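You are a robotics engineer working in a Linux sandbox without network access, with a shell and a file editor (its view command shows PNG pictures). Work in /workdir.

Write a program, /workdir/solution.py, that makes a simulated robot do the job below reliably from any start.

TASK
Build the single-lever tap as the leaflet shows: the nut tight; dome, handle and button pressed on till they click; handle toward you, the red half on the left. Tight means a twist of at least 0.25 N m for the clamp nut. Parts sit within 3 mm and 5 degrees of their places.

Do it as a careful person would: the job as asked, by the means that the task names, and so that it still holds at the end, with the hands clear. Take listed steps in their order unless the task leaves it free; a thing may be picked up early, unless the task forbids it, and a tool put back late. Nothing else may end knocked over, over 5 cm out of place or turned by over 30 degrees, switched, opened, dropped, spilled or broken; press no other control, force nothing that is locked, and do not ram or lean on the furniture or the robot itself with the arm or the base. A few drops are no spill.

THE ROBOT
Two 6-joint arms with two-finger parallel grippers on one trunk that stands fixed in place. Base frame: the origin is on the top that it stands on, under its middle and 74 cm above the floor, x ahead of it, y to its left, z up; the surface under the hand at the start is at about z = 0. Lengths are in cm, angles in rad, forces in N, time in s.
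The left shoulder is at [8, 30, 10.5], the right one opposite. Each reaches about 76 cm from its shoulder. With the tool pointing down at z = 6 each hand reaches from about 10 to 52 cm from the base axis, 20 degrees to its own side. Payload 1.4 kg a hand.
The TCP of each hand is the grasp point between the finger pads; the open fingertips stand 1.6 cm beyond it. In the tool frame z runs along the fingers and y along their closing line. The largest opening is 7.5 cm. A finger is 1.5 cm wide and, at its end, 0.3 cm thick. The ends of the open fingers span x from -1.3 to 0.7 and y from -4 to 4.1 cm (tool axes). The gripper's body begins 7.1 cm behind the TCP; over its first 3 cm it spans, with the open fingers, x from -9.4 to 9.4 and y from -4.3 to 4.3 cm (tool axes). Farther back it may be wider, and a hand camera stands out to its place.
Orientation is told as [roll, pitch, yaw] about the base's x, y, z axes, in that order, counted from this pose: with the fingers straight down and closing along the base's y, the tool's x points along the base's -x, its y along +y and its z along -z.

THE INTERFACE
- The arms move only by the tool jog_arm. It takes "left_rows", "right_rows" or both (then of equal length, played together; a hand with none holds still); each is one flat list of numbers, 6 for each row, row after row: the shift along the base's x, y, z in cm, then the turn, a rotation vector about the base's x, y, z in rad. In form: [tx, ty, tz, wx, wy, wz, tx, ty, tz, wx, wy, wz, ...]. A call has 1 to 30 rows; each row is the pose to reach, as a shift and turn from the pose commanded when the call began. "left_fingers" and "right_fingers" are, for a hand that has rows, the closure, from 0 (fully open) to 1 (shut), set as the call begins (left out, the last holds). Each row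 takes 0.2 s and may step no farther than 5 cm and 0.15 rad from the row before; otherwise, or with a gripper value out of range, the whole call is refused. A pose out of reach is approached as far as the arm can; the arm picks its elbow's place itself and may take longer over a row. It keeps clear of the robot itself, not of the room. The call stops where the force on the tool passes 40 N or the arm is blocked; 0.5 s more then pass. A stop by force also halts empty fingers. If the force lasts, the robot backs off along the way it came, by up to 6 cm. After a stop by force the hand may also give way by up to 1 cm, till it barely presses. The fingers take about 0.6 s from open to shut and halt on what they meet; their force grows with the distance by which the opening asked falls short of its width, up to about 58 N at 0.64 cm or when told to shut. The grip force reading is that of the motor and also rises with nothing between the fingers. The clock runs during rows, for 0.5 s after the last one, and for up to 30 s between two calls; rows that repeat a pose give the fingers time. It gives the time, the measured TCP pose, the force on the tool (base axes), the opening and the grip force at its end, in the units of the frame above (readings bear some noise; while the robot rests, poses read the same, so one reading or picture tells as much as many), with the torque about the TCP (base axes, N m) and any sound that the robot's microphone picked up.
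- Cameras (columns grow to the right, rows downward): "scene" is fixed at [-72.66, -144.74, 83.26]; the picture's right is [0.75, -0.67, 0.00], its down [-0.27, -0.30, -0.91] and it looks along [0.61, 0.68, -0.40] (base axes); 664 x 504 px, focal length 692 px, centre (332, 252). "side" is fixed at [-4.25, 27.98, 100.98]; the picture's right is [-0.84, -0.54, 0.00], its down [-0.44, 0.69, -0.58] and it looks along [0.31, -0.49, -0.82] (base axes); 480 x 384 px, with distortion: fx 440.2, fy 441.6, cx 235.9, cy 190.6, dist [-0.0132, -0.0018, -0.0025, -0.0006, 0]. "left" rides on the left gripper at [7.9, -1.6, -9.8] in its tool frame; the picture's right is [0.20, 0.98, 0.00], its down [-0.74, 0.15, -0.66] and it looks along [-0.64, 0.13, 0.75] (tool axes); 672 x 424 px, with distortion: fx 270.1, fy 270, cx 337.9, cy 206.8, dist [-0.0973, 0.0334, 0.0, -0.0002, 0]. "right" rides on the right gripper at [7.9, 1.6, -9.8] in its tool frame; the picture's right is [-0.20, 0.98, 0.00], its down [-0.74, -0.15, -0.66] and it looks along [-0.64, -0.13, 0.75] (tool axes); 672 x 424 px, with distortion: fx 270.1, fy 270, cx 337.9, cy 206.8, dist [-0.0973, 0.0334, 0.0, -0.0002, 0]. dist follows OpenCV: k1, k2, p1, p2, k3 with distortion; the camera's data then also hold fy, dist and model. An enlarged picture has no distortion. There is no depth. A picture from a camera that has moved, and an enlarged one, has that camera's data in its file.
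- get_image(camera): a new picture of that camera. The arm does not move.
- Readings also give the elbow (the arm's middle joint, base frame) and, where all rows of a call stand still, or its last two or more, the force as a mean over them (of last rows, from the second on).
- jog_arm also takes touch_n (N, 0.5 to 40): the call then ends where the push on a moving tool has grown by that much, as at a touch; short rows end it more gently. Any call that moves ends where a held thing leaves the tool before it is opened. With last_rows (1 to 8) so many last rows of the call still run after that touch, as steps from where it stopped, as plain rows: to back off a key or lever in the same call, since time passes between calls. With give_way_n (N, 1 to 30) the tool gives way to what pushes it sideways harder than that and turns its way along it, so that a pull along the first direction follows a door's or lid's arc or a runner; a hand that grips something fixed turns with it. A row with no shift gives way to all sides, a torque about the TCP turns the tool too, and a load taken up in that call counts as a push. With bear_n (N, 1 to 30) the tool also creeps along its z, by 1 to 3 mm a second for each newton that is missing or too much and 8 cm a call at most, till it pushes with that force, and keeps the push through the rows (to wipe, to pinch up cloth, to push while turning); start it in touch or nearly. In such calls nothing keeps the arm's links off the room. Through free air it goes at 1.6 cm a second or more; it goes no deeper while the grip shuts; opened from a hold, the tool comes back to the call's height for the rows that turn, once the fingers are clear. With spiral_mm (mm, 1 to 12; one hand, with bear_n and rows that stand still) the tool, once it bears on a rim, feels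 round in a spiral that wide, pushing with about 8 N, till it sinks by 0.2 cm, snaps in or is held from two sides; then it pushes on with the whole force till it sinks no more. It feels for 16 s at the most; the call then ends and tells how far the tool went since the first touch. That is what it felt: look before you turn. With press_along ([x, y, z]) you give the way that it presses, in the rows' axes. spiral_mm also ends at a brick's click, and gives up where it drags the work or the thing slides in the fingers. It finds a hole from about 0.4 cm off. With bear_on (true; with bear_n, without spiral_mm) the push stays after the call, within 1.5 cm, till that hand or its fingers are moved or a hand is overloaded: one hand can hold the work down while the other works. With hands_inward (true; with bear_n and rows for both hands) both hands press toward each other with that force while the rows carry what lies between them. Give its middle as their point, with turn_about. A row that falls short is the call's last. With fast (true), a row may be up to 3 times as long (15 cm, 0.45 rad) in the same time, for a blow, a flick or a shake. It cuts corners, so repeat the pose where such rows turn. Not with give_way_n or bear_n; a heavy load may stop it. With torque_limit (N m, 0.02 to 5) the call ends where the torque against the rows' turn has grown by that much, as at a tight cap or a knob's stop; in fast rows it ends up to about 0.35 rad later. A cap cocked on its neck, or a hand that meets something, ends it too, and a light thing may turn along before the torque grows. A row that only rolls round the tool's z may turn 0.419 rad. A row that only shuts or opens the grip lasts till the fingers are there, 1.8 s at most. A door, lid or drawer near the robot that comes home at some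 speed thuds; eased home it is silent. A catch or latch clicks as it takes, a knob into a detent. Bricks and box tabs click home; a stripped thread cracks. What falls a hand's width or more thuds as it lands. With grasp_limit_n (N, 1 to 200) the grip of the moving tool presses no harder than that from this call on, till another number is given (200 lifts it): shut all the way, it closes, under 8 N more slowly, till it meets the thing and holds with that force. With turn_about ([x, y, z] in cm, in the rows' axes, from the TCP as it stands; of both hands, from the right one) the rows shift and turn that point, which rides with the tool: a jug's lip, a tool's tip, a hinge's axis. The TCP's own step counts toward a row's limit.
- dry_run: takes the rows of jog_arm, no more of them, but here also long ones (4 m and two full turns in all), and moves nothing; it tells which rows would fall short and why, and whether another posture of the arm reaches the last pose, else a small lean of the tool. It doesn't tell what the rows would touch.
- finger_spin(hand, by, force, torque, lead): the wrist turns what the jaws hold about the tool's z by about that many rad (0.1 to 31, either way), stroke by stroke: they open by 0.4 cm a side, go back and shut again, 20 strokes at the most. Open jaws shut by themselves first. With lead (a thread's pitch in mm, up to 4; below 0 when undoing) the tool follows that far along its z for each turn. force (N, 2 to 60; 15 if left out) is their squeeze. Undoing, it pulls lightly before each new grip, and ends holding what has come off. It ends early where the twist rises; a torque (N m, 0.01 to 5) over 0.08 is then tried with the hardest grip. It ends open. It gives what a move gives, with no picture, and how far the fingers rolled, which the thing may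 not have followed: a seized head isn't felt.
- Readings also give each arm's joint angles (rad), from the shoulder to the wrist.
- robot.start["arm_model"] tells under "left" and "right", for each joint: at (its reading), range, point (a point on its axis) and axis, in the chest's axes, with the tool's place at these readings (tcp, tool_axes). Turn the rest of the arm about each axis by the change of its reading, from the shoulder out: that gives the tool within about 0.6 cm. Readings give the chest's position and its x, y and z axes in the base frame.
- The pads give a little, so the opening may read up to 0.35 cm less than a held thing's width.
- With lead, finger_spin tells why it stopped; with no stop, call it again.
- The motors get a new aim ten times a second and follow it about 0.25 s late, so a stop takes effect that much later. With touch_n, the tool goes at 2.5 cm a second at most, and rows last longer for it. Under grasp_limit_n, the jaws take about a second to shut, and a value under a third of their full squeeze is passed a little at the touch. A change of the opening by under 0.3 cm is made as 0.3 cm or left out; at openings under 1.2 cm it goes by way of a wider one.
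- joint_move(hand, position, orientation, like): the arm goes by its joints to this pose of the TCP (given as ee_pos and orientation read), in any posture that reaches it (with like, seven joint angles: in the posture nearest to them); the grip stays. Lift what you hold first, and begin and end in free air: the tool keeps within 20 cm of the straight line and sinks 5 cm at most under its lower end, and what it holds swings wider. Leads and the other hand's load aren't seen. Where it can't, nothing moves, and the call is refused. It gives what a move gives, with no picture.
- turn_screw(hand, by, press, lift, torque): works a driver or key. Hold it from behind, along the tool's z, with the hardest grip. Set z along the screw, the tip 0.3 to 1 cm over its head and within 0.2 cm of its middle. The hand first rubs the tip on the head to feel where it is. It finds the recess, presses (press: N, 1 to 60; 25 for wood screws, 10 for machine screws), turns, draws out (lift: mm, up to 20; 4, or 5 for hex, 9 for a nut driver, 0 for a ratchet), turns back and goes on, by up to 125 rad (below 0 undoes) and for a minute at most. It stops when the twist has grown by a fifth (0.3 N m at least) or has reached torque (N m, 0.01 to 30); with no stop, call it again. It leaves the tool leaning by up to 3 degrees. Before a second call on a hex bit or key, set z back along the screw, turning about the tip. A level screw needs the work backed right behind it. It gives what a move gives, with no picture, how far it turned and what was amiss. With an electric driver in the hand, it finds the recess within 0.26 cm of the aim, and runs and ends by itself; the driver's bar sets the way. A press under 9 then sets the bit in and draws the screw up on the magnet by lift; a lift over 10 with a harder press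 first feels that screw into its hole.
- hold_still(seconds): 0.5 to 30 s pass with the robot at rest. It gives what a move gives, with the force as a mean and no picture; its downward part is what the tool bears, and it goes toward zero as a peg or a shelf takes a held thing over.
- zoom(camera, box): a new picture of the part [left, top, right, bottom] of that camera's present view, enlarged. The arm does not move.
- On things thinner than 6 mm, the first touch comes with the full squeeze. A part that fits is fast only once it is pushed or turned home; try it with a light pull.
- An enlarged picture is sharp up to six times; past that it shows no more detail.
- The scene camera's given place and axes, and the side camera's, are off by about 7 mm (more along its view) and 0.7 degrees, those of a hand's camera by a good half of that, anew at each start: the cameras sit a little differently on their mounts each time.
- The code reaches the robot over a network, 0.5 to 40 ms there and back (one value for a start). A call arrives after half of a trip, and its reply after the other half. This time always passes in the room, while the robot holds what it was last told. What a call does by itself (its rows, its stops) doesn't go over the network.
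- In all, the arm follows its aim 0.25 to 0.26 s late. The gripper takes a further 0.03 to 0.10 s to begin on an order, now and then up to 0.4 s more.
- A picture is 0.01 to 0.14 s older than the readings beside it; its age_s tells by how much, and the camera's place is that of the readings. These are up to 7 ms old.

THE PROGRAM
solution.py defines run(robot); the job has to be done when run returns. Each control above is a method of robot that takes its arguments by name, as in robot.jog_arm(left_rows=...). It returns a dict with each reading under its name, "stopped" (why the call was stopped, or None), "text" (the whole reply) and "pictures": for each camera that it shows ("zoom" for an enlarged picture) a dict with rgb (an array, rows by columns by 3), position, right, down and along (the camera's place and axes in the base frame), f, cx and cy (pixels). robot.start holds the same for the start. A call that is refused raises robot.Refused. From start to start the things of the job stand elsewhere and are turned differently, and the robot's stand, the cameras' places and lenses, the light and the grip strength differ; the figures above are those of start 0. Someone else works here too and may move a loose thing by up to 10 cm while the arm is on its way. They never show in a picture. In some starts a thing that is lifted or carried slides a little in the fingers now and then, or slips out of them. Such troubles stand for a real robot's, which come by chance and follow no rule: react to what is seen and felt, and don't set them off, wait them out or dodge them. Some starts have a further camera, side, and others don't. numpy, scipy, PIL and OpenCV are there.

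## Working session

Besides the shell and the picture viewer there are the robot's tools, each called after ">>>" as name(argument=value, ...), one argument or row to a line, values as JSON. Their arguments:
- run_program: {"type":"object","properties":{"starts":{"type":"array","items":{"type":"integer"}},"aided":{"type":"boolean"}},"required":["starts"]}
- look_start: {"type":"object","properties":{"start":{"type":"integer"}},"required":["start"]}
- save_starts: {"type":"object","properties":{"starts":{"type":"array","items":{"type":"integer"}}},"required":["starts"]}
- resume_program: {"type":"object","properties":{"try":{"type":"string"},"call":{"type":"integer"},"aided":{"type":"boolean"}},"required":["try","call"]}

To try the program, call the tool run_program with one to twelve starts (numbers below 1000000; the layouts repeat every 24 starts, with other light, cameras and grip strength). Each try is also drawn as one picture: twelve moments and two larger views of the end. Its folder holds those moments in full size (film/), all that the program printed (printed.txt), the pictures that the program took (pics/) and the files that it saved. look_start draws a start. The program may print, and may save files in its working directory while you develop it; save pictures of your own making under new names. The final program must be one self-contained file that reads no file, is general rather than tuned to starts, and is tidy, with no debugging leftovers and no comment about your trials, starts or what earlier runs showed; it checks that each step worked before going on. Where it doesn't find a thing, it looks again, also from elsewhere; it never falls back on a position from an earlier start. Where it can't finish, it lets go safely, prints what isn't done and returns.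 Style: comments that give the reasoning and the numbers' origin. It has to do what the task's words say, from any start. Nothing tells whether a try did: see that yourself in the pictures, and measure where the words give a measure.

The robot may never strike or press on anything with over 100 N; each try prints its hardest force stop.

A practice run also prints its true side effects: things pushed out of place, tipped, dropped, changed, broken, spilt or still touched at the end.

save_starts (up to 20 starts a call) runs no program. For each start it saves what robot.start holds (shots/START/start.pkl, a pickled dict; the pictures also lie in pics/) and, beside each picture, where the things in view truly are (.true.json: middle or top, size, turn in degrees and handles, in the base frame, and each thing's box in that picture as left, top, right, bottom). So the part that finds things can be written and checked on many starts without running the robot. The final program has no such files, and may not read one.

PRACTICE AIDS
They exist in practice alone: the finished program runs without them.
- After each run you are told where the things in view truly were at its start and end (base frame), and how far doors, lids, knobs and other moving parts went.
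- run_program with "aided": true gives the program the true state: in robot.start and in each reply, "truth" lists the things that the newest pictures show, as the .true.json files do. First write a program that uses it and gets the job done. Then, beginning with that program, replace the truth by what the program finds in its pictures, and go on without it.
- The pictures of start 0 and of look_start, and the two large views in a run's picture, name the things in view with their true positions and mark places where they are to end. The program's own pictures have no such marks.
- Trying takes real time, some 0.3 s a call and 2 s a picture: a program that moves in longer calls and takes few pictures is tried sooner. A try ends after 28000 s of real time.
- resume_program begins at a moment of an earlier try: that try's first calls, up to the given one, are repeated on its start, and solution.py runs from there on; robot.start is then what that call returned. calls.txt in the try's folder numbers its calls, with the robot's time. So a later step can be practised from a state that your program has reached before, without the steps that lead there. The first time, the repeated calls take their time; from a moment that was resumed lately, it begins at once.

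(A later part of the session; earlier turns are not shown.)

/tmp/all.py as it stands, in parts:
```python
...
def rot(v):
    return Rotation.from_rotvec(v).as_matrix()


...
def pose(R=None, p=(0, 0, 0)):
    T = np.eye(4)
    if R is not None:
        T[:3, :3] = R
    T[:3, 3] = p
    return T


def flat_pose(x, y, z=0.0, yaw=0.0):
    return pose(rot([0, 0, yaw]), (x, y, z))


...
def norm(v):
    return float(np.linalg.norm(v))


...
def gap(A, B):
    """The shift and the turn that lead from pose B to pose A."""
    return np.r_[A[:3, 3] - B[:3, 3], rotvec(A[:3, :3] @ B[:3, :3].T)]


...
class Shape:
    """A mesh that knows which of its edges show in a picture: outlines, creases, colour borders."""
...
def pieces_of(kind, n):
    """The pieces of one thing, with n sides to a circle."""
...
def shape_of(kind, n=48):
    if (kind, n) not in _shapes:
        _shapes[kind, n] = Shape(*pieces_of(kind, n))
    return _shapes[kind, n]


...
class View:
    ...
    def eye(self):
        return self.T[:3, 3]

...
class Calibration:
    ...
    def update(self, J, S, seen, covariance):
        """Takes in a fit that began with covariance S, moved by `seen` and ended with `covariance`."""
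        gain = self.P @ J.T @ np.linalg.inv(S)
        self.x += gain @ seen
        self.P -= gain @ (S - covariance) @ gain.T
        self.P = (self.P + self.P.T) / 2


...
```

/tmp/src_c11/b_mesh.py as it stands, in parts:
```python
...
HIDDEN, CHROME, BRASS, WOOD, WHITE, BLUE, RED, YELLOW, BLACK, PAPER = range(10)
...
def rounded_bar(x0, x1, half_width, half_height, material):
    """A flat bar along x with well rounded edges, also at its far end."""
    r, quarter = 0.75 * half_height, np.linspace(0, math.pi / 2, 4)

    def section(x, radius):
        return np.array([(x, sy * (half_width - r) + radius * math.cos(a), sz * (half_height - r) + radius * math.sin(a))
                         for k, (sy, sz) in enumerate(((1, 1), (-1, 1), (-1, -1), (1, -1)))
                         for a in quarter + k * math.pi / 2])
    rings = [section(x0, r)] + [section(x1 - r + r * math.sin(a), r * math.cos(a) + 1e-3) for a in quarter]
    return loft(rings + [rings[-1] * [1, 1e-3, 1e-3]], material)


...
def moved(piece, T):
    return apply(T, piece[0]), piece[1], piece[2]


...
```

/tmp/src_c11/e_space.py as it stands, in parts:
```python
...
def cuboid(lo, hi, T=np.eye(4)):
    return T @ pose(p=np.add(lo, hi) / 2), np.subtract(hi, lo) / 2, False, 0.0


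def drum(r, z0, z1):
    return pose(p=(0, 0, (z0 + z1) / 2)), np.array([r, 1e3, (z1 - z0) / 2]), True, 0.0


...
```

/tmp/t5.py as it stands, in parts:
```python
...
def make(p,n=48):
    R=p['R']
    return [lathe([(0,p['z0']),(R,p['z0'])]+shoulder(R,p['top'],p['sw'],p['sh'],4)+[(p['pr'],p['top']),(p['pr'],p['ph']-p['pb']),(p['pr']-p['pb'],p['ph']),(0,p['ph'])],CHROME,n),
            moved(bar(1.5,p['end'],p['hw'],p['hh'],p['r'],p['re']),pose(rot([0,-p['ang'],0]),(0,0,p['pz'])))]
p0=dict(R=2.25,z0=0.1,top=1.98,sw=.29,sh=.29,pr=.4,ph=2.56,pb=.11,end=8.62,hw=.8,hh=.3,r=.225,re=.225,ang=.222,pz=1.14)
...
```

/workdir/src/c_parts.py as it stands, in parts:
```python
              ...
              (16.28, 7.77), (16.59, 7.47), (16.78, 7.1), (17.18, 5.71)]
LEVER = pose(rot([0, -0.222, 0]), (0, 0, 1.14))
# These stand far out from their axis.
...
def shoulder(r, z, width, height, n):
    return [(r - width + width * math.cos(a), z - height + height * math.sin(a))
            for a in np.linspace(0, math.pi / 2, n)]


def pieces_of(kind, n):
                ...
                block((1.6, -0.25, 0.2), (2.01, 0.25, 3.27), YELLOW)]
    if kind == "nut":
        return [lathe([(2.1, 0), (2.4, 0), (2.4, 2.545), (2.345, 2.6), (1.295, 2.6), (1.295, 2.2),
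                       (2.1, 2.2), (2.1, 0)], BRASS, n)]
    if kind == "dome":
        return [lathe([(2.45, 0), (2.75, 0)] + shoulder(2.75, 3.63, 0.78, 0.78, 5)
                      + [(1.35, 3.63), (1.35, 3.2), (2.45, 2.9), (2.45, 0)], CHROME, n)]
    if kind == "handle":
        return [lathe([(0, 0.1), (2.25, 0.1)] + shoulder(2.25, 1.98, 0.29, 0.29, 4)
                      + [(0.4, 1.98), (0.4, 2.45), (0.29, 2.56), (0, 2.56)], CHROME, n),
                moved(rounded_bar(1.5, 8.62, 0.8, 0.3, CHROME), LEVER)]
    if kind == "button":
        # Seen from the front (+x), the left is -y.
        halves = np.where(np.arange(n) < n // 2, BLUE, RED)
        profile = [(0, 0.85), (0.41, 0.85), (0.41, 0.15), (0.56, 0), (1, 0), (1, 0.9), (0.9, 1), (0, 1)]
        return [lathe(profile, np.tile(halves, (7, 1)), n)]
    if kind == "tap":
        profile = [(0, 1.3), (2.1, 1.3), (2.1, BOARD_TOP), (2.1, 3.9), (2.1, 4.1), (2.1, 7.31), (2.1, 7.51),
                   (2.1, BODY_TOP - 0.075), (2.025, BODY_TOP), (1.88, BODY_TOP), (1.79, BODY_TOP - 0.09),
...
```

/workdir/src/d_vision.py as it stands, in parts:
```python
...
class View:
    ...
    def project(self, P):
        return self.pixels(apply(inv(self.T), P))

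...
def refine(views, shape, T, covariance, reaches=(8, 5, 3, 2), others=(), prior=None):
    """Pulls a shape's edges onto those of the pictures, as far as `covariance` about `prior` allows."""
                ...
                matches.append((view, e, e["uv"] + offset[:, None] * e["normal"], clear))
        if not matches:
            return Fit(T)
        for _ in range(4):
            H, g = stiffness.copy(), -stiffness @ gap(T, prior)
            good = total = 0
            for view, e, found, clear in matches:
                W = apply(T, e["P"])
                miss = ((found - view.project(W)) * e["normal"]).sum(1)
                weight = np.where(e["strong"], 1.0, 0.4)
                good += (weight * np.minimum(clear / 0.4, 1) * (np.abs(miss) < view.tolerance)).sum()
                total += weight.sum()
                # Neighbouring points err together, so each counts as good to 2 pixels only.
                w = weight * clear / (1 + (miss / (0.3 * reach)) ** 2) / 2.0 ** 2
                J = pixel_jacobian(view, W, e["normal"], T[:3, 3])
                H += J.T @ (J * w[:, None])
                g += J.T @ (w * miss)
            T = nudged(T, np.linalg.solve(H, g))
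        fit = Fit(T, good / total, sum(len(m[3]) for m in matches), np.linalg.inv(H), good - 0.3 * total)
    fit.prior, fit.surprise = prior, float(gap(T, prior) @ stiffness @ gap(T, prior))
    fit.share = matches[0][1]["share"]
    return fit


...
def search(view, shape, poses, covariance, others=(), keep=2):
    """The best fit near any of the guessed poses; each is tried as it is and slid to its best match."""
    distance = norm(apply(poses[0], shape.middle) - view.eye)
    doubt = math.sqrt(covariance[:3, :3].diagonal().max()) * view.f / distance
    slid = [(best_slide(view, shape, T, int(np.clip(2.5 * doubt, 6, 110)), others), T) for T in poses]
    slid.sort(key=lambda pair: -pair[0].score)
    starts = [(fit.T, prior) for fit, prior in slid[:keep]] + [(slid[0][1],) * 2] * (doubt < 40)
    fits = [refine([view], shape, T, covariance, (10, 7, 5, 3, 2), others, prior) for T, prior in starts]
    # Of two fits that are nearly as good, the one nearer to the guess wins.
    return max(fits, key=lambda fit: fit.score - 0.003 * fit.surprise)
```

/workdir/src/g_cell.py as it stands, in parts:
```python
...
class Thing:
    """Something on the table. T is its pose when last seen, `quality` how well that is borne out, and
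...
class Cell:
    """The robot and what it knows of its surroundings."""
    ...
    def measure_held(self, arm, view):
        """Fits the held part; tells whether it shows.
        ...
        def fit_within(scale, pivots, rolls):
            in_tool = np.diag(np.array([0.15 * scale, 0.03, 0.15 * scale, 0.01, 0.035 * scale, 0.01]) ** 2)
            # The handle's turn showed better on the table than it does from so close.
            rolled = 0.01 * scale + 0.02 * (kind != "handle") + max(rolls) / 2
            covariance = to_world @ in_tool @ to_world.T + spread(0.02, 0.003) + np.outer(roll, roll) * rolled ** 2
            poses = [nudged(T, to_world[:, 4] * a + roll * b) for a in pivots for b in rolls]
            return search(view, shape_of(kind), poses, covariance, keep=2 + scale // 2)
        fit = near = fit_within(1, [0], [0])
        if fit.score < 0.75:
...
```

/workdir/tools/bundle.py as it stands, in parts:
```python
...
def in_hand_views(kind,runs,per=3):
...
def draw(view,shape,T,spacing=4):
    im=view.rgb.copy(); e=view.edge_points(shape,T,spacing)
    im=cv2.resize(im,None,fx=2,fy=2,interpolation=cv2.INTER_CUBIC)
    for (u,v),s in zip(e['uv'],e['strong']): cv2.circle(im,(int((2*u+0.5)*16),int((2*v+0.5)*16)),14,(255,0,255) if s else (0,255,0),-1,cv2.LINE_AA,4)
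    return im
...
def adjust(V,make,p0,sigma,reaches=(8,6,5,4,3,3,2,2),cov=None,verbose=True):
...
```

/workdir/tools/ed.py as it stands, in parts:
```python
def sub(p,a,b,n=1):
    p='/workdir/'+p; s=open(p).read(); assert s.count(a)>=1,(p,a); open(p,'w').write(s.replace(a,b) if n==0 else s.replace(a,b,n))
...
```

View /tmp/m.png

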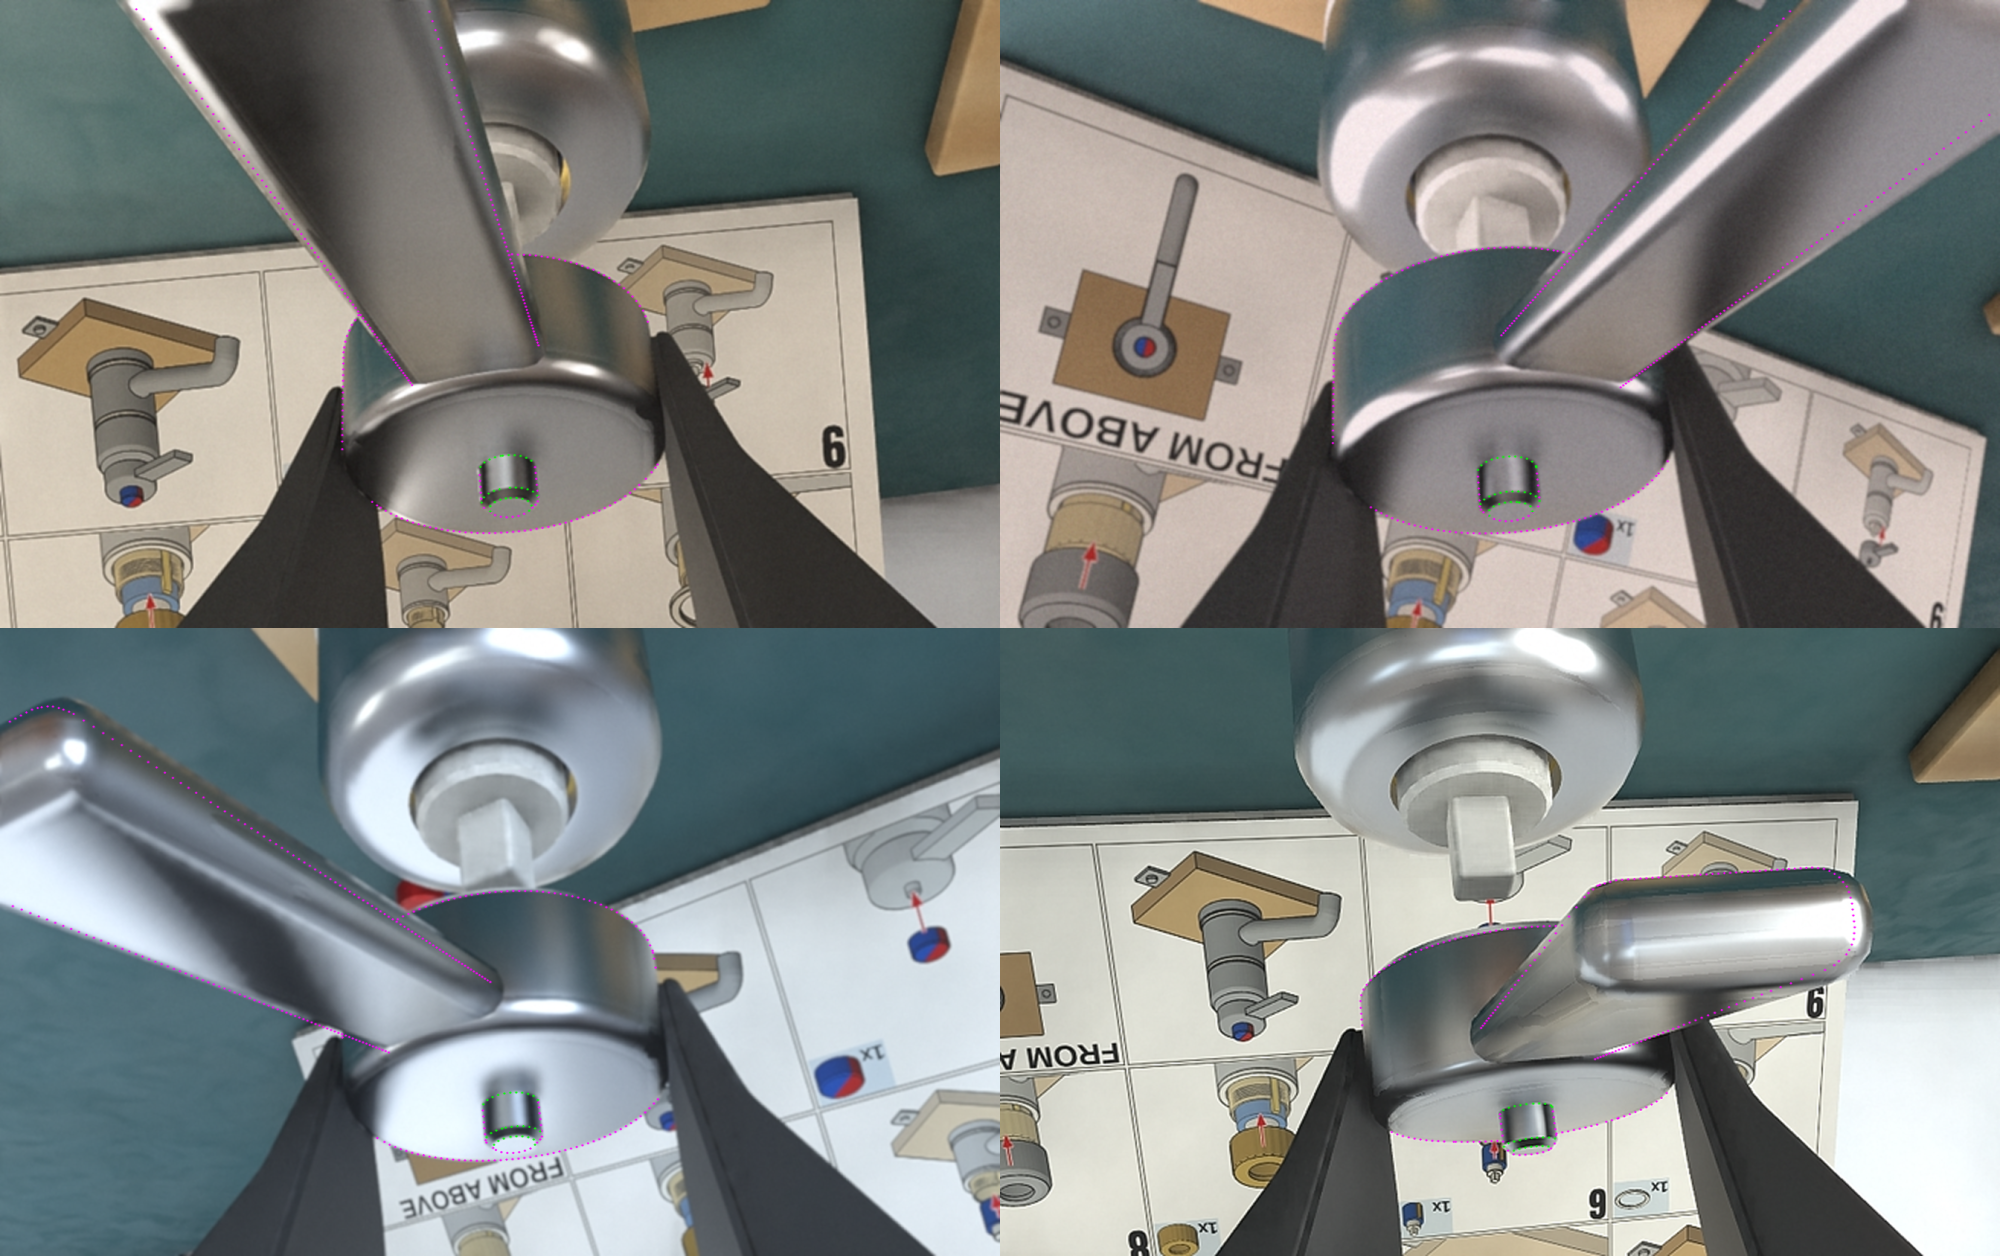

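```bash
cd /workdir && cat > /tmp/t7.py <<'E'
exec(open('/tmp/t5.py').read().split('shape=Shape(*make(p0))')[0])
p0.update(z0=.134,pr=.385,ph=2.576,pb=.1,sw=.3,sh=.29,hw=.9)
H={n:(T,s) for n,T,s in pickle.load(open('/tmp/hub.pkl','rb'))}
V=[v for v in V if H[v['name']][1]>0.75]; print(len(V))
for hh,r,end in ((.3,.22,8.62),(.35,.25,8.65),(.4,.3,8.7)):
    for v in V: v['T']=H[v['name']][0].copy(); v['T0']=v['T'].copy()
    p=adjust(V,make,dict(p0,hh=hh,r=r,re=r,end=end),sg,(10,10,8,8,6,6,5,4,3,3,2,2),cov=np.diag(np.array([0.03,0.03,0.03,0.015,0.015,0.03])**2),verbose=False)
    print(np.mean([v['score'] for v in V]).round(3),' '.join(f'{k}={x:.3f}' for k,x in p.items()))
for v in V:
    if v['view'].f>550: print(v['name'],'%.2f'%(v['score']),gap(v['T'],v['T0']).round(3))
shape=Shape(*make(p))
ims=[draw(v['view'],shape,v['T']) for v in V if v['name'] in('036_53_470','036_40_520','036_35_474','036_47_491')]
ims=(ims+[ims[0]*0]*4)[:4]; ims=[cv2.resize(i,(1000,628),interpolation=cv2.INTER_AREA) for i in ims]
cv2.imwrite('/tmp/m.png',np.vstack([np.hstack(ims[:2]),np.hstack(ims[2:])])[...,::-1])
E
time python /tmp/t7.py | cut -c1-200 | head -50
```

```text
88
sd R=0.001 z0=0.005 top=0.001 sw=0.012 sh=0.015 pr=0.002 ph=0.005 pb=0.004 end=0.010 hw=0.003 hh=0.003 r=0.009 re=0.020 ang=0.002 pz=0.005
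0.842 R=2.250 z0=0.137 top=1.980 sw=0.289 sh=0.290 pr=0.387 ph=2.576 pb=0.097 end=8.682 hw=0.869 hh=0.345 r=0.271 re=0.272 ang=0.253 pz=0.954
sd R=0.001 z0=0.005 top=0.001 sw=0.012 sh=0.014 pr=0.002 ph=0.005 pb=0.004 end=0.010 hw=0.003 hh=0.003 r=0.009 re=0.019 ang=0.002 pz=0.005
0.844 R=2.250 z0=0.138 top=1.980 sw=0.291 sh=0.288 pr=0.387 ph=2.577 pb=0.097 end=8.688 hw=0.874 hh=0.345 r=0.274 re=0.297 ang=0.251 pz=0.959
sd R=0.001 z0=0.005 top=0.001 sw=0.012 sh=0.014 pr=0.002 ph=0.005 pb=0.004 end=0.011 hw=0.003 hh=0.004 r=0.011 re=0.017 ang=0.002 pz=0.005
0.843 R=2.250 z0=0.135 top=1.980 sw=0.290 sh=0.291 pr=0.387 ph=2.576 pb=0.097 end=8.699 hw=0.879 hh=0.397 r=0.373 re=0.296 ang=0.253 pz=0.958
029_26_481 0.93 [-0.    -0.005  0.004  0.002 -0.    -0.003]
029_26_483 0.95 [-0.001 -0.006  0.005  0.003 -0.001 -0.003]
029_27_467 0.89 [ 0.014  0.004 -0.016 -0.018  0.005 -0.038]
029_27_469 0.89 [ 0.014  0.001 -0.017 -0.018  0.005 -0.038]
029_30_456 0.94 [ 0.004  0.009 -0.005 -0.009  0.002 -0.015]
029_30_458 0.91 [ 0.004  0.007 -0.003 -0.009  0.002 -0.016]
029_34_440 0.64 [ 0.001  0.003  0.001 -0.001  0.001  0.001]
029_34_442 0.64 [ 0.     0.006  0.004 -0.003  0.001  0.001]
029_37_477 0.82 [ 0.    -0.003  0.002  0.005  0.001  0.013]
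029_37_479 0.77 [-0.009 -0.006  0.012  0.01  -0.007  0.016]
036_35_474 0.94 [ 0.011  0.003 -0.013  0.005  0.009  0.008]
036_35_476 0.90 [ 0.011  0.003 -0.011  0.005  0.009  0.008]
036_36_486 0.86 [ 0.004  0.001 -0.     0.     0.002 -0.002]
036_36_488 0.90 [ 0.005  0.004 -0.001 -0.     0.003 -0.002]
036_38_643 0.93 [ 0.007  0.006 -0.007 -0.003  0.004  0.001]
036_38_645 0.94 [ 0.006  0.004 -0.005 -0.004  0.003 -0.004]
036_39_550 0.80 [ 0.    -0.006  0.003  0.001  0.001 -0.002]
036_39_552 0.82 [ 0.002 -0.004  0.     0.001  0.002 -0.003]
036_40_520 0.90 [ 0.004  0.    -0.002  0.002  0.001  0.005]
036_40_522 0.94 [ 0.005 -0.001 -0.002  0.002  0.002  0.006]
036_40_580 0.76 [ 0.001 -0.015  0.002 -0.003  0.003 -0.01 ]
036_40_582 0.78 [ 0.005 -0.012 -0.    -0.003  0.005 -0.011]
036_43_438 0.79 [0.002 0.004 0.001 0.    0.001 0.004]
036_43_440 0.79 [ 0.004  0.003 -0.001  0.002  0.002  0.005]
036_44_448 0.94 [ 0.004  0.004  0.001 -0.001  0.002  0.001]
036_44_450 0.95 [ 0.003  0.006  0.002 -0.002  0.002 -0.   ]
036_45_471 0.92 [ 0.004  0.014 -0.011 -0.013  0.002 -0.018]
036_45_473 0.88 [ 0.011  0.008 -0.014 -0.013  0.004 -0.018]
036_46_426 0.93 [-0.004 -0.005  0.006 -0.007 -0.001 -0.03 ]
036_46_428 0.93 [-0.001 -0.004  0.002 -0.008 -0.001 -0.03 ]
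036_47_491 0.82 [-0.014  0.013  0.022 -0.001 -0.004  0.015]
036_47_493 0.85 [-0.017  0.014  0.028 -0.002 -0.003  0.015]
036_47_555 0.82 [-0.001  0.004  0.003  0.003  0.     0.011]
036_47_557 0.82 [0.001 0.004 0.002 0.003 0.001 0.011]
036_53_470 0.82 [-0.014 -0.008  0.019  0.01  -0.008  0.002]
036_53_472 0.79 [ 0.02   0.013 -0.005  0.008 -0.014  0.016]
036_53_547 0.94 [ 0.007  0.002 -0.004 -0.004  0.002 -0.002]
036_53_549 0.94 [ 0.004  0.003 -0.003 -0.003  0.001 -0.002]
real	1m28.082s
user	1m22.483s
sys	0m3.369s
```

View /tmp/m.png

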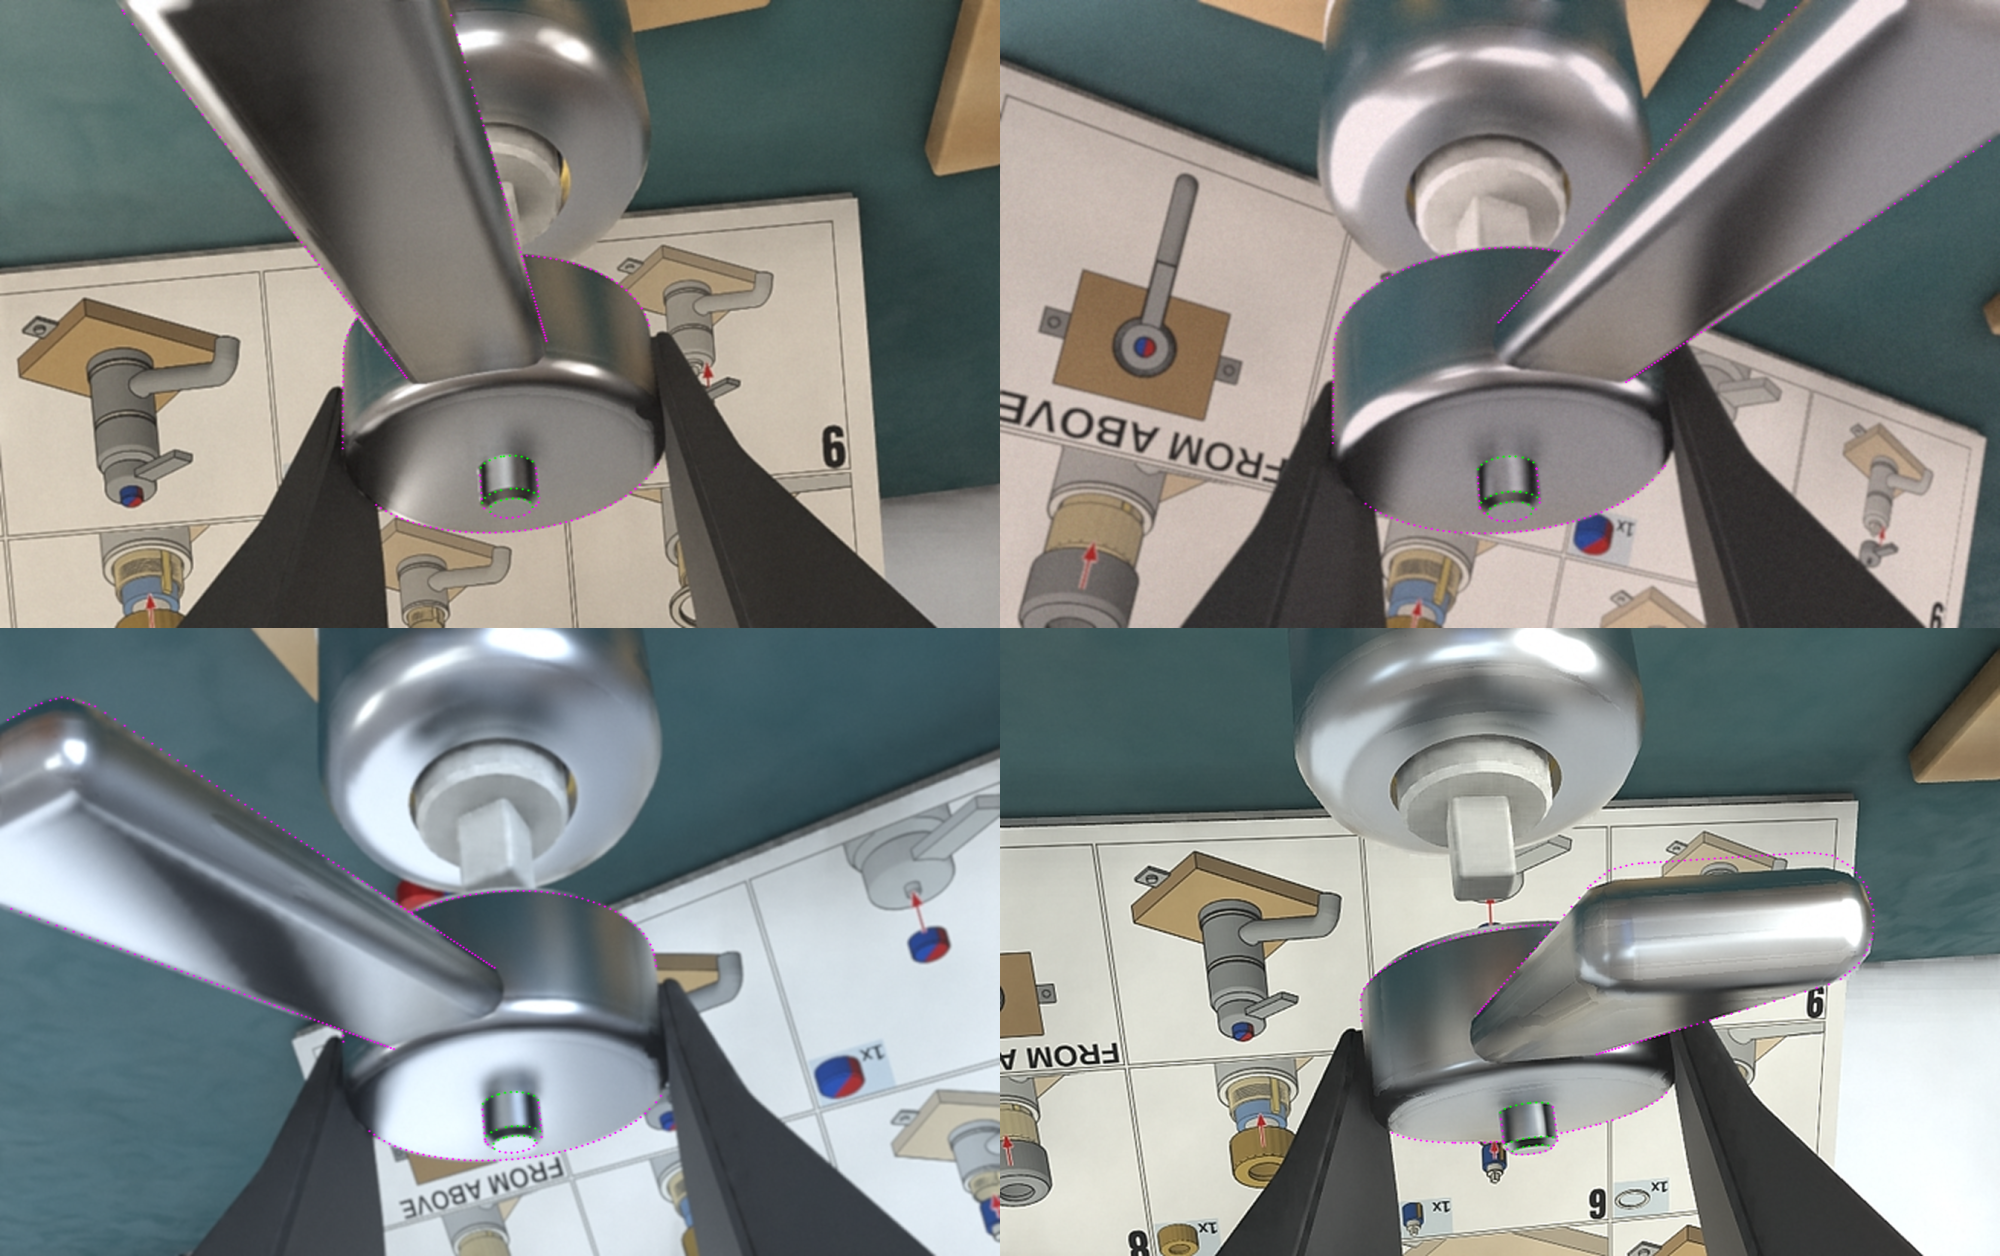

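```bash
cd /workdir && cp -r src /tmp/src_c12 && grep -n "LEVER\b" src/*.py && python - <<'E'
import sys; sys.path.insert(0,'tools')
from ed import *
sub('src/c_parts.py','LEVER = pose(rot([0, -0.222, 0]), (0, 0, 1.14))','LEVER = pose(rot([0, -0.252, 0]), (0, 0, 0.957))')
sub('src/c_parts.py','''[(0, 0.1), (2.25, 0.1)] + shoulder(2.25, 1.98, 0.29, 0.29, 4)
                      + [(0.4, 1.98), (0.4, 2.45), (0.29, 2.56), (0, 2.56)], CHROME, n),
                moved(rounded_bar(1.5, 8.62, 0.8, 0.3, CHROME), LEVER)]''','''[(0, 0.135), (2.25, 0.135)] + shoulder(2.25, 1.98, 0.29, 0.29, 4)
                      + [(0.39, 1.98), (0.39, 2.48), (0.29, 2.575), (0, 2.575)], CHROME, n),
                moved(rounded_bar(1.5, 8.69, 0.875, 0.345, CHROME), LEVER)]''')
sub('src/b_mesh.py','''    r, quarter = 0.75 * half_height, np.linspace(0, math.pi / 2, 4)

    def section(x, radius):
        return np.array([(x, sy * (half_width - r) + radius * math.cos(a), sz * (half_height - r) + radius * math.sin(a))
''','''    r, quarter = 0.8 * half_height, np.linspace(0, math.pi / 2, 5)
    y, z = half_width - r, half_height - r

    def section(x, radius):
        return np.array([(x, sy * y + radius * math.cos(a), sz * z + radius * math.sin(a))
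''')
E
cat tools/lib.py | head -30
cat > /tmp/t8.py <<'E'
import sys; sys.path.insert(0,'/workdir/tools')
from bundle import *
kind=sys.argv[1]
V=in_hand_views(kind,sorted(glob.glob('/workdir/runs/03[3-6]_*')+glob.glob('/workdir/runs/029_*')),int(sys.argv[2]))
class A:
    def true_pose(s): return np.eye(4)
res={}
for g in sorted({v['grip'] for v in V}):
    vs=[v for v in V if v['grip']==g]; a=A(); a.held=Thing(kind); a.held_width=vs[0]['op']; a.in_hand=a.as_gripped=vs[0]['T']
    out=[]; sc=[]
    for v in vs:
        import lib; S=[]; old=Cell.measure_held.__globals__['search']
        def spy(*x,**k): f=old(*x,**k); S.append(f); return f
        Cell.measure_held.__globals__['search']=spy
        ok=Cell.measure_held(None,a,v['view']); Cell.measure_held.__globals__['search']=old
        d=gap(a.in_hand,vs[0]['T']); R=vs[0]['T'][:3,:3]
        out.append(np.r_[d[:3]@R,np.degrees(d[3:]@R)]); sc.append('/'.join('%.2f'%f.score for f in S))
    out=np.array(out); z=out[2:] if len(out)>3 else out
    print(g,'mean',z.mean(0).round(2),'range',np.ptp(z,axis=0).round(2),'all',np.ptp(out,axis=0)[[0,1,5]].round(2),' '.join(sc[:5]))
E
python /tmp/t8.py handle 10
```

```text
src/c_parts.py:7:LEVER = pose(rot([0, -0.222, 0]), (0, 0, 1.14))
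src/c_parts.py:41:                moved(rounded_bar(1.5, 8.62, 0.8, 0.3, CHROME), LEVER)]
src/e_space.py:29:    "handle": [drum(2.25, 0, 1.98), drum(0.4, 0, 2.56), cuboid((1.5, -0.8, -0.3), (8.62, 0.8, 0.3), LEVER)],
src/h_plan.py:105:                rows.append((LEVER @ pad_grasp((x, 0, 0), R, 0.5), 0.6 if side else 1.6, -1, 0.4 * (x - 3)))
import glob,json,pickle,sys,os,time
for _p in sorted(glob.glob('/workdir/src/*.py')):
    exec(compile(open(_p).read(),_p,'exec'))
sys.path.insert(0,'/workdir/tools')
from mont import mont
from PIL import Image
np.set_printoptions(precision=3,suppress=True,linewidth=170)
def load_start(s): return pickle.load(open(f'/workdir/shots/{s}/start.pkl','rb'))
def load_truth(s):
    T={}
    for f in glob.glob(f'/workdir/shots/{s}/pics/*.true.json'):
        for t in json.load(open(f))['things']: T[(t['name'],tuple(t['centre']))]=t
    return list(T.values())
def load_pic(f):
    d=json.load(open(f[:-4]+'.json')); d['rgb']=np.array(Image.open(f).convert('RGB')); return d
029_25_460 mean [ 0.09 -0.12  0.08  0.57  0.22  0.07] range [0. 0. 0. 0. 0. 0.] all [0. 0. 0.] 0.90
029_26_475 mean [ 0.11  0.09  0.01 -0.04  0.09  0.23] range [0.01 0.   0.   0.02 0.04 0.06] all [0.1  0.08 0.61] 0.92 0.84 0.95 0.96
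029_27_461 mean [-0.1  -0.04  0.04 -0.85  4.37 -2.91] range [0.39 0.16 0.21 1.6  4.72 6.72] all [0.39 0.16 6.72] 0.77 0.46/0.61 0.59/0.59 0.59/0.59 0.54/0.56/0.81
029_30_450 mean [-0.03 -0.03 -0.09 -0.09 -0.22  1.02] range [0.01 0.   0.01 0.2  0.02 0.12] all [0.46 0.14 5.05] 0.68/0.79 0.82 0.73/0.89 0.91
029_34_434 mean [-0.04 -0.02 -0.1  -0.18  0.1  -0.92] range [0.03 0.01 0.02 0.33 0.34 3.61] all [0.09 0.04 3.61] 0.91 0.96 0.65/0.66 0.66/0.69 0.66/0.65
029_37_471 mean [-0.06 -0.01 -0.08  0.04  0.15 -0.82] range [0.01 0.01 0.01 0.13 0.1  0.33] all [0.03 0.02 0.36] 0.83 0.90 0.79 0.80 0.78
034_17_178 mean [-0.1  -0.06 -0.27  0.45 -0.39  2.7 ] range [0.02 0.01 0.02 0.22 0.15 0.33] all [0.02 0.01 0.33] 0.53/0.85 0.81
034_17_199 mean [ 0.05  0.05 -0.09  0.11 -0.22 -0.61] range [0.01 0.01 0.01 0.01 0.04 0.04] all [0.01 0.01 0.04] 0.76 0.83
036_35_467 mean [ 0.04 -0.02 -0.05  0.07 -0.04 -0.48] range [0.01 0.01 0.   0.05 0.08 0.03] all [0.1  0.02 0.6 ] 0.86 0.85 0.93 0.92 0.86
036_36_479 mean [ 0.13 -0.04  0.13  0.09 -0.05  0.14] range [0.05 0.   0.03 0.06 0.45 0.05] all [0.2  0.05 0.9 ] 0.89 0.90 0.86 0.87 0.83
036_38_616 mean [ 0.13 -0.06 -0.17  0.54  1.32  0.33] range [0.03 0.01 0.03 0.   0.04 0.07] all [0.03 0.01 0.07] 0.92 0.88
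036_38_636 mean [-0.05 -0.02 -0.07  0.14  0.41  0.02] range [0.01 0.   0.   0.09 0.08 0.07] all [0.08 0.04 0.89] 0.94 0.84 0.96 0.95 0.95
036_39_505 mean [-0.05  0.07 -0.04  2.96  5.38  0.75] range [0.1  0.02 0.12 0.04 0.09 0.34] all [0.1  0.02 0.34] 0.66/0.87 0.85
036_39_543 mean [-0.02  0.   -0.1   0.33  0.52  0.04] range [0.03 0.   0.02 0.08 0.44 0.08] all [0.07 0.01 0.33] 0.85 0.75 0.78 0.80 0.80
036_40_494 mean [ 0.09 -0.05 -0.03  0.    0.57  0.61] range [0.01 0.01 0.   0.04 0.06 0.09] all [0.01 0.01 0.09] 0.88 0.90
036_40_513 mean [ 0.11  0.09  0.07  0.09  0.07 -0.31] range [0.03 0.01 0.01 0.07 0.04 0.07] all [0.15 0.08 0.75] 0.92 0.85 0.90 0.93 0.90
036_40_573 mean [-0.02  0.    0.    0.22 -0.25  0.55] range [0.   0.   0.   0.   0.01 0.03] all [0.07 0.02 0.19] 0.90 0.77 0.82 0.77
036_43_410 mean [ 0.01 -0.03 -0.39  0.03 -1.74  0.52] range [0.02 0.04 0.35 0.03 1.87 0.59] all [0.02 0.04 0.59] 0.78 0.87
036_43_431 mean [ 0.08 -0.04  0.08 -0.03  0.26  0.17] range [0.01 0.01 0.01 0.08 0.03 0.07] all [0.04 0.01 0.37] 0.85 0.86 0.79 0.79 0.83
036_44_441 mean [ 0.22 -0.16  0.15 -0.07  0.14  0.19] range [0.   0.   0.   0.04 0.07 0.07] all [0.24 0.13 0.69] 0.74/0.73 0.79 0.93 0.96
036_45_464 mean [-0.5  -0.15 -0.4  -1.01  4.26 -4.62] range [0.   0.01 0.   0.07 0.14 0.11] all [0.44 0.14 1.33] 0.62/0.74 0.58/0.73 0.64/0.68 0.64/0.67 0.68/0.70
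036_46_419 mean [ 0.02  0.04  0.04 -0.25  0.54  0.93] range [0.05 0.02 0.03 0.1  0.57 1.17] all [0.13 0.09 1.48] 0.94 0.90 0.84 0.94
036_47_484 mean [-0.12  0.02 -0.28 -0.19  0.48 -0.34] range [0.01 0.01 0.01 0.09 0.1  0.09] all [0.07 0.02 0.19] 0.88 0.89 0.85 0.87 0.81
036_47_548 mean [-0.08  0.    0.01 -0.03  1.33  0.09] range [0.   0.   0.   0.04 0.11 0.07] all [0.1  0.02 0.59] 0.88 0.77 0.79 0.79 0.81
036_53_463 mean [-0.18 -0.05 -0.23  0.02  0.01 -0.22] range [0.01 0.   0.   0.05 0.07 0.1 ] all [0.1  0.02 0.29] 0.95 0.93 0.94 0.95 0.94
036_53_540 mean [ 0.14  0.08  0.09 -0.13 -0.35  0.25] range [0.   0.   0.   0.01 0.02 0.06] all [0.1  0.05 0.63] 0.93 0.96 0.94 0.94
```

```bash
cd /workdir && python - <<'E'
import sys; sys.path.insert(0,'tools')
from ed import *
sub('src/e_space.py','drum(0.4, 0, 2.56), cuboid((1.5, -0.8, -0.3), (8.62, 0.8, 0.3), LEVER)]','drum(0.4, 0, 2.57), cuboid((1.5, -0.87, -0.34), (8.69, 0.87, 0.34), LEVER)]')
sub('src/d_vision.py','''                miss = ((found - view.project(W)) * e["normal"]).sum(1)
                weight = np.where(e["strong"], 1.0, 0.4)
                good += (weight * np.minimum(clear / 0.4, 1) * (np.abs(miss) < view.tolerance)).sum()
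                total += weight.sum()
                # Neighbouring points err together, so each counts as good to 2 pixels only.
                w = weight * clear / (1 + (miss / (0.3 * reach)) ** 2) / 2.0 ** 2
''','''                miss = ((found - view.project(W)) * e["normal"]).sum(1)
                # Nearer to the lens than the fingertips, a shape's small faults show large.
                far = np.minimum(np.linalg.norm(W - view.eye, axis=1) / 12, 1)
                weight = np.where(e["strong"], 1.0, 0.4) * far
                good += (weight * np.minimum(clear / 0.4, 1) * (far * np.abs(miss) < view.tolerance)).sum()
                total += weight.sum()
                # Neighbouring points err together, so each counts as good to 2 pixels only.
                w = weight * clear / (1 + (miss / (0.3 * reach)) ** 2) * (far / 2.0) ** 2
''')
sub('src/d_vision.py','''    # Of two fits that are nearly as good, the one nearer to the guess wins.
    return max(fits, key=lambda fit: fit.score - 0.003 * fit.surprise)
''','''    return likeliest(fits)


def likeliest(fits):
    """Of two fits that are nearly as good, the one nearer to its guess wins."""
    return max(fits, key=lambda fit: fit.score - 0.003 * fit.surprise)


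def search_by_hub(view, poses, covariance, keep):
    """A held handle's lever is so near the lens that it would drag the fit off. So the hub is fitted
    alone, and the lever is then swung about it, in steps that move its end by under 1 mm."""
    hub, lever = (Shape(piece) for piece in pieces_of("handle", 48))
    fit = search(view, hub, poses, covariance, [(lever, poses[len(poses) // 2])], keep)
    swung = [fit.T @ flat_pose(0, 0, 0, turn) for turn in np.arange(-12, 13) * 0.01]
    return likeliest([refine([view], shape_of("handle"), T, covariance, (6, 4, 2), prior=fit.prior) for T in swung])
''')
sub('src/g_cell.py','''            # The handle's turn showed better on the table than it does from so close.
            rolled = 0.01 * scale + 0.02 * (kind != "handle") + max(rolls) / 2
''','''            rolled = 0.02 + 0.01 * scale + max(rolls) / 2
''')
sub('src/g_cell.py','''            return search(view, shape_of(kind), poses, covariance, keep=2 + scale // 2)
''','''            if kind == "handle" and arm.held_width > 3 and scale == 1:
                return search_by_hub(view, poses, covariance, 2)
            return search(view, shape_of(kind), poses, covariance, keep=2 + scale // 2)
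''')
E
sed -i 's/def spy(\*x,\*\*k): f=old(\*x,\*\*k); S.append(f); return f/def spy(*x,**k): f=old(*x,**k); S.append(f); return f/; s/\[.search.\]/["likeliest"]/g' /tmp/t8.py; time python /tmp/t8.py handle 10
```

```text
029_25_460 mean [ 0.17 -0.17  0.15  0.59  0.59  0.49] range [0. 0. 0. 0. 0. 0.] all [0. 0. 0.] 0.91/0.94
029_26_475 mean [ 0.11  0.09  0.02 -0.01  0.07  0.27] range [0.01 0.   0.   0.04 0.04 0.07] all [0.01 0.02 0.28] 0.92/0.95 0.85/0.90 0.93/0.96 0.93/0.96
029_27_461 mean [0.22 0.08 0.21 0.05 0.39 2.12] range [0.03 0.01 0.02 0.11 0.31 0.17] all [0.17 0.05 1.51] 0.91/0.91 0.87/0.93 0.90/0.92 0.91/0.93 0.91/0.89
029_30_450 mean [-0.06 -0.03 -0.1  -0.12  0.12  0.5 ] range [0.   0.01 0.   0.04 0.01 0.05] all [0.02 0.02 0.7 ] 0.82/0.89 0.85/0.93 0.90/0.94 0.90/0.94
029_34_434 mean [-0.06 -0.02 -0.11 -0.11  0.45 -1.79] range [0.01 0.   0.01 0.09 0.12 0.06] all [0.04 0.03 0.51] 0.92/0.97 0.90/0.96 0.94/0.93 0.95/0.88 0.94/0.88
029_37_471 mean [-0.05 -0.01 -0.08  0.    0.06 -0.87] range [0.01 0.01 0.01 0.12 0.07 0.38] all [0.03 0.01 0.57] 0.87/0.90 0.85/0.94 0.86/0.81 0.85/0.81 0.82/0.81
034_17_178 mean [-0.1  -0.05 -0.25  0.21 -0.08  2.01] range [0.04 0.01 0.02 0.04 0.11 0.46] all [0.04 0.01 0.46] 0.88/0.92 0.91/0.93
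034_17_199 mean [ 0.04  0.06 -0.09  0.07 -0.16 -0.76] range [0.02 0.01 0.01 0.05 0.12 0.12] all [0.02 0.01 0.12] 0.84 0.83
036_35_467 mean [ 0.03 -0.02 -0.06  0.03  0.01 -0.48] range [0.01 0.   0.01 0.06 0.09 0.03] all [0.04 0.02 0.47] 0.90/0.91 0.89/0.91 0.89/0.94 0.87/0.92 0.87/0.89
036_36_479 mean [ 0.12 -0.03  0.13  0.12 -0.02  0.32] range [0.08 0.01 0.05 0.11 0.96 0.7 ] all [0.11 0.02 0.7 ] 0.94/0.93 0.83/0.89 0.91/0.87 0.92/0.89 0.89/0.86
036_38_616 mean [ 0.14 -0.07 -0.18  0.5   1.16  0.55] range [0.03 0.01 0.02 0.02 0.08 0.09] all [0.03 0.01 0.09] 0.98/0.97 0.91/0.88
036_38_636 mean [-0.05 -0.02 -0.07  0.15  0.38  0.03] range [0.01 0.   0.   0.08 0.13 0.11] all [0.07 0.03 0.36] 0.92/0.96 0.81/0.88 0.90/0.96 0.93/0.96 0.89/0.95
036_39_505 mean [ 0.06 -0.01  0.05 -0.28 -0.48 -0.41] range [0.02 0.04 0.12 0.65 1.16 0.94] all [0.02 0.04 0.94] 0.82/0.86 0.92/0.75
036_39_543 mean [-0.03  0.   -0.1   0.33  0.56 -0.31] range [0.01 0.   0.   0.08 0.13 0.61] all [0.04 0.01 1.06] 0.93/0.89 0.80/0.81 0.85/0.82 0.88/0.83 0.89/0.88
036_40_494 mean [ 0.1  -0.06 -0.03 -0.08  0.23  1.16] range [0.02 0.01 0.01 0.03 0.09 0.13] all [0.02 0.01 0.13] 0.85/0.89 0.86/0.88
036_40_513 mean [ 0.1   0.08  0.07  0.07  0.16 -0.4 ] range [0.04 0.01 0.02 0.06 0.41 0.37] all [0.08 0.05 0.66] 0.86/0.91 0.87/0.89 0.90/0.91 0.91/0.94 0.89/0.92
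036_40_573 mean [-0.03  0.   -0.    0.33 -0.11  0.62] range [0.05 0.   0.03 0.12 0.44 0.05] all [0.05 0.03 1.27] 0.90/0.87 0.87/0.83 0.83/0.82 0.83/0.83
036_43_410 mean [ 0.   -0.04 -0.38  0.06 -1.66  0.6 ] range [0.03 0.05 0.36 0.04 1.97 0.81] all [0.03 0.05 0.81] 0.80 0.86
036_43_431 mean [ 0.14 -0.04  0.11 -0.06 -0.37 -0.13] range [0.02 0.   0.01 0.1  0.21 0.43] all [0.09 0.02 0.43] 0.89/0.92 0.87/0.88 0.83/0.82 0.86/0.86 0.85/0.86
036_44_441 mean [ 0.21 -0.16  0.15 -0.04  0.17  0.21] range [0.   0.   0.   0.04 0.06 0.04] all [0.07 0.06 0.37] 0.90/0.92 0.90/0.91 0.90/0.94 0.92/0.96
036_45_464 mean [ 0.04  0.03 -0.04 -0.07 -0.11  0.9 ] range [0.03 0.01 0.02 0.15 0.32 0.47] all [0.05 0.02 0.69] 0.86/0.91 0.83/0.87 0.89/0.91 0.88/0.92 0.90/0.92
036_46_419 mean [ 0.05  0.06  0.06 -0.06  0.09  1.81] range [0.   0.   0.   0.   0.06 0.06] all [0.05 0.04 0.84] 0.96/0.98 0.88/0.94 0.88/0.93 0.92/0.95
036_47_484 mean [-0.1   0.01 -0.26 -0.19  0.33 -0.54] range [0.03 0.01 0.01 0.07 0.27 0.35] all [0.1  0.02 0.38] 0.88/0.94 0.81/0.90 0.88/0.85 0.91/0.88 0.91/0.86
036_47_548 mean [ 0.02 -0.    0.07  0.07  0.12 -0.61] range [0.01 0.   0.   0.05 0.02 0.  ] all [0.08 0.   1.29] 0.92/0.91 0.76/0.78 0.88/0.83 0.89/0.82 0.90/0.82
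036_53_463 mean [-0.17 -0.05 -0.23  0.06 -0.02 -0.2 ] range [0.01 0.   0.   0.06 0.07 0.1 ] all [0.2  0.05 0.47] 0.89/0.90 0.92/0.90 0.94/0.95 0.95/0.96 0.94/0.97
036_53_540 mean [ 0.13  0.08  0.09 -0.08 -0.29  0.19] range [0.   0.   0.   0.02 0.04 0.1 ] all [0.09 0.05 0.84] 0.96/0.98 0.91/0.96 0.90/0.93 0.94/0.96
real	0m55.633s
user	0m52.831s
sys	0m1.877s
```

```bash
cd /workdir && (python /tmp/t8.py spout 12 > /tmp/o_spout.txt; python /tmp/t8.py dome 8 > /tmp/o_dome.txt) & (cd /workdir; python /tmp/t8.py cartridge 8 > /tmp/o_cart.txt; python /tmp/t8.py button 8 > /tmp/o_button.txt;  python /tmp/t8.py nut 8 > /tmp/o_nut.txt); wait; cut -c1-175 /tmp/o_spout.txt
```

```text
bash: 11675 Killed                     python /tmp/t8.py spout 12 > /tmp/o_spout.txt
```

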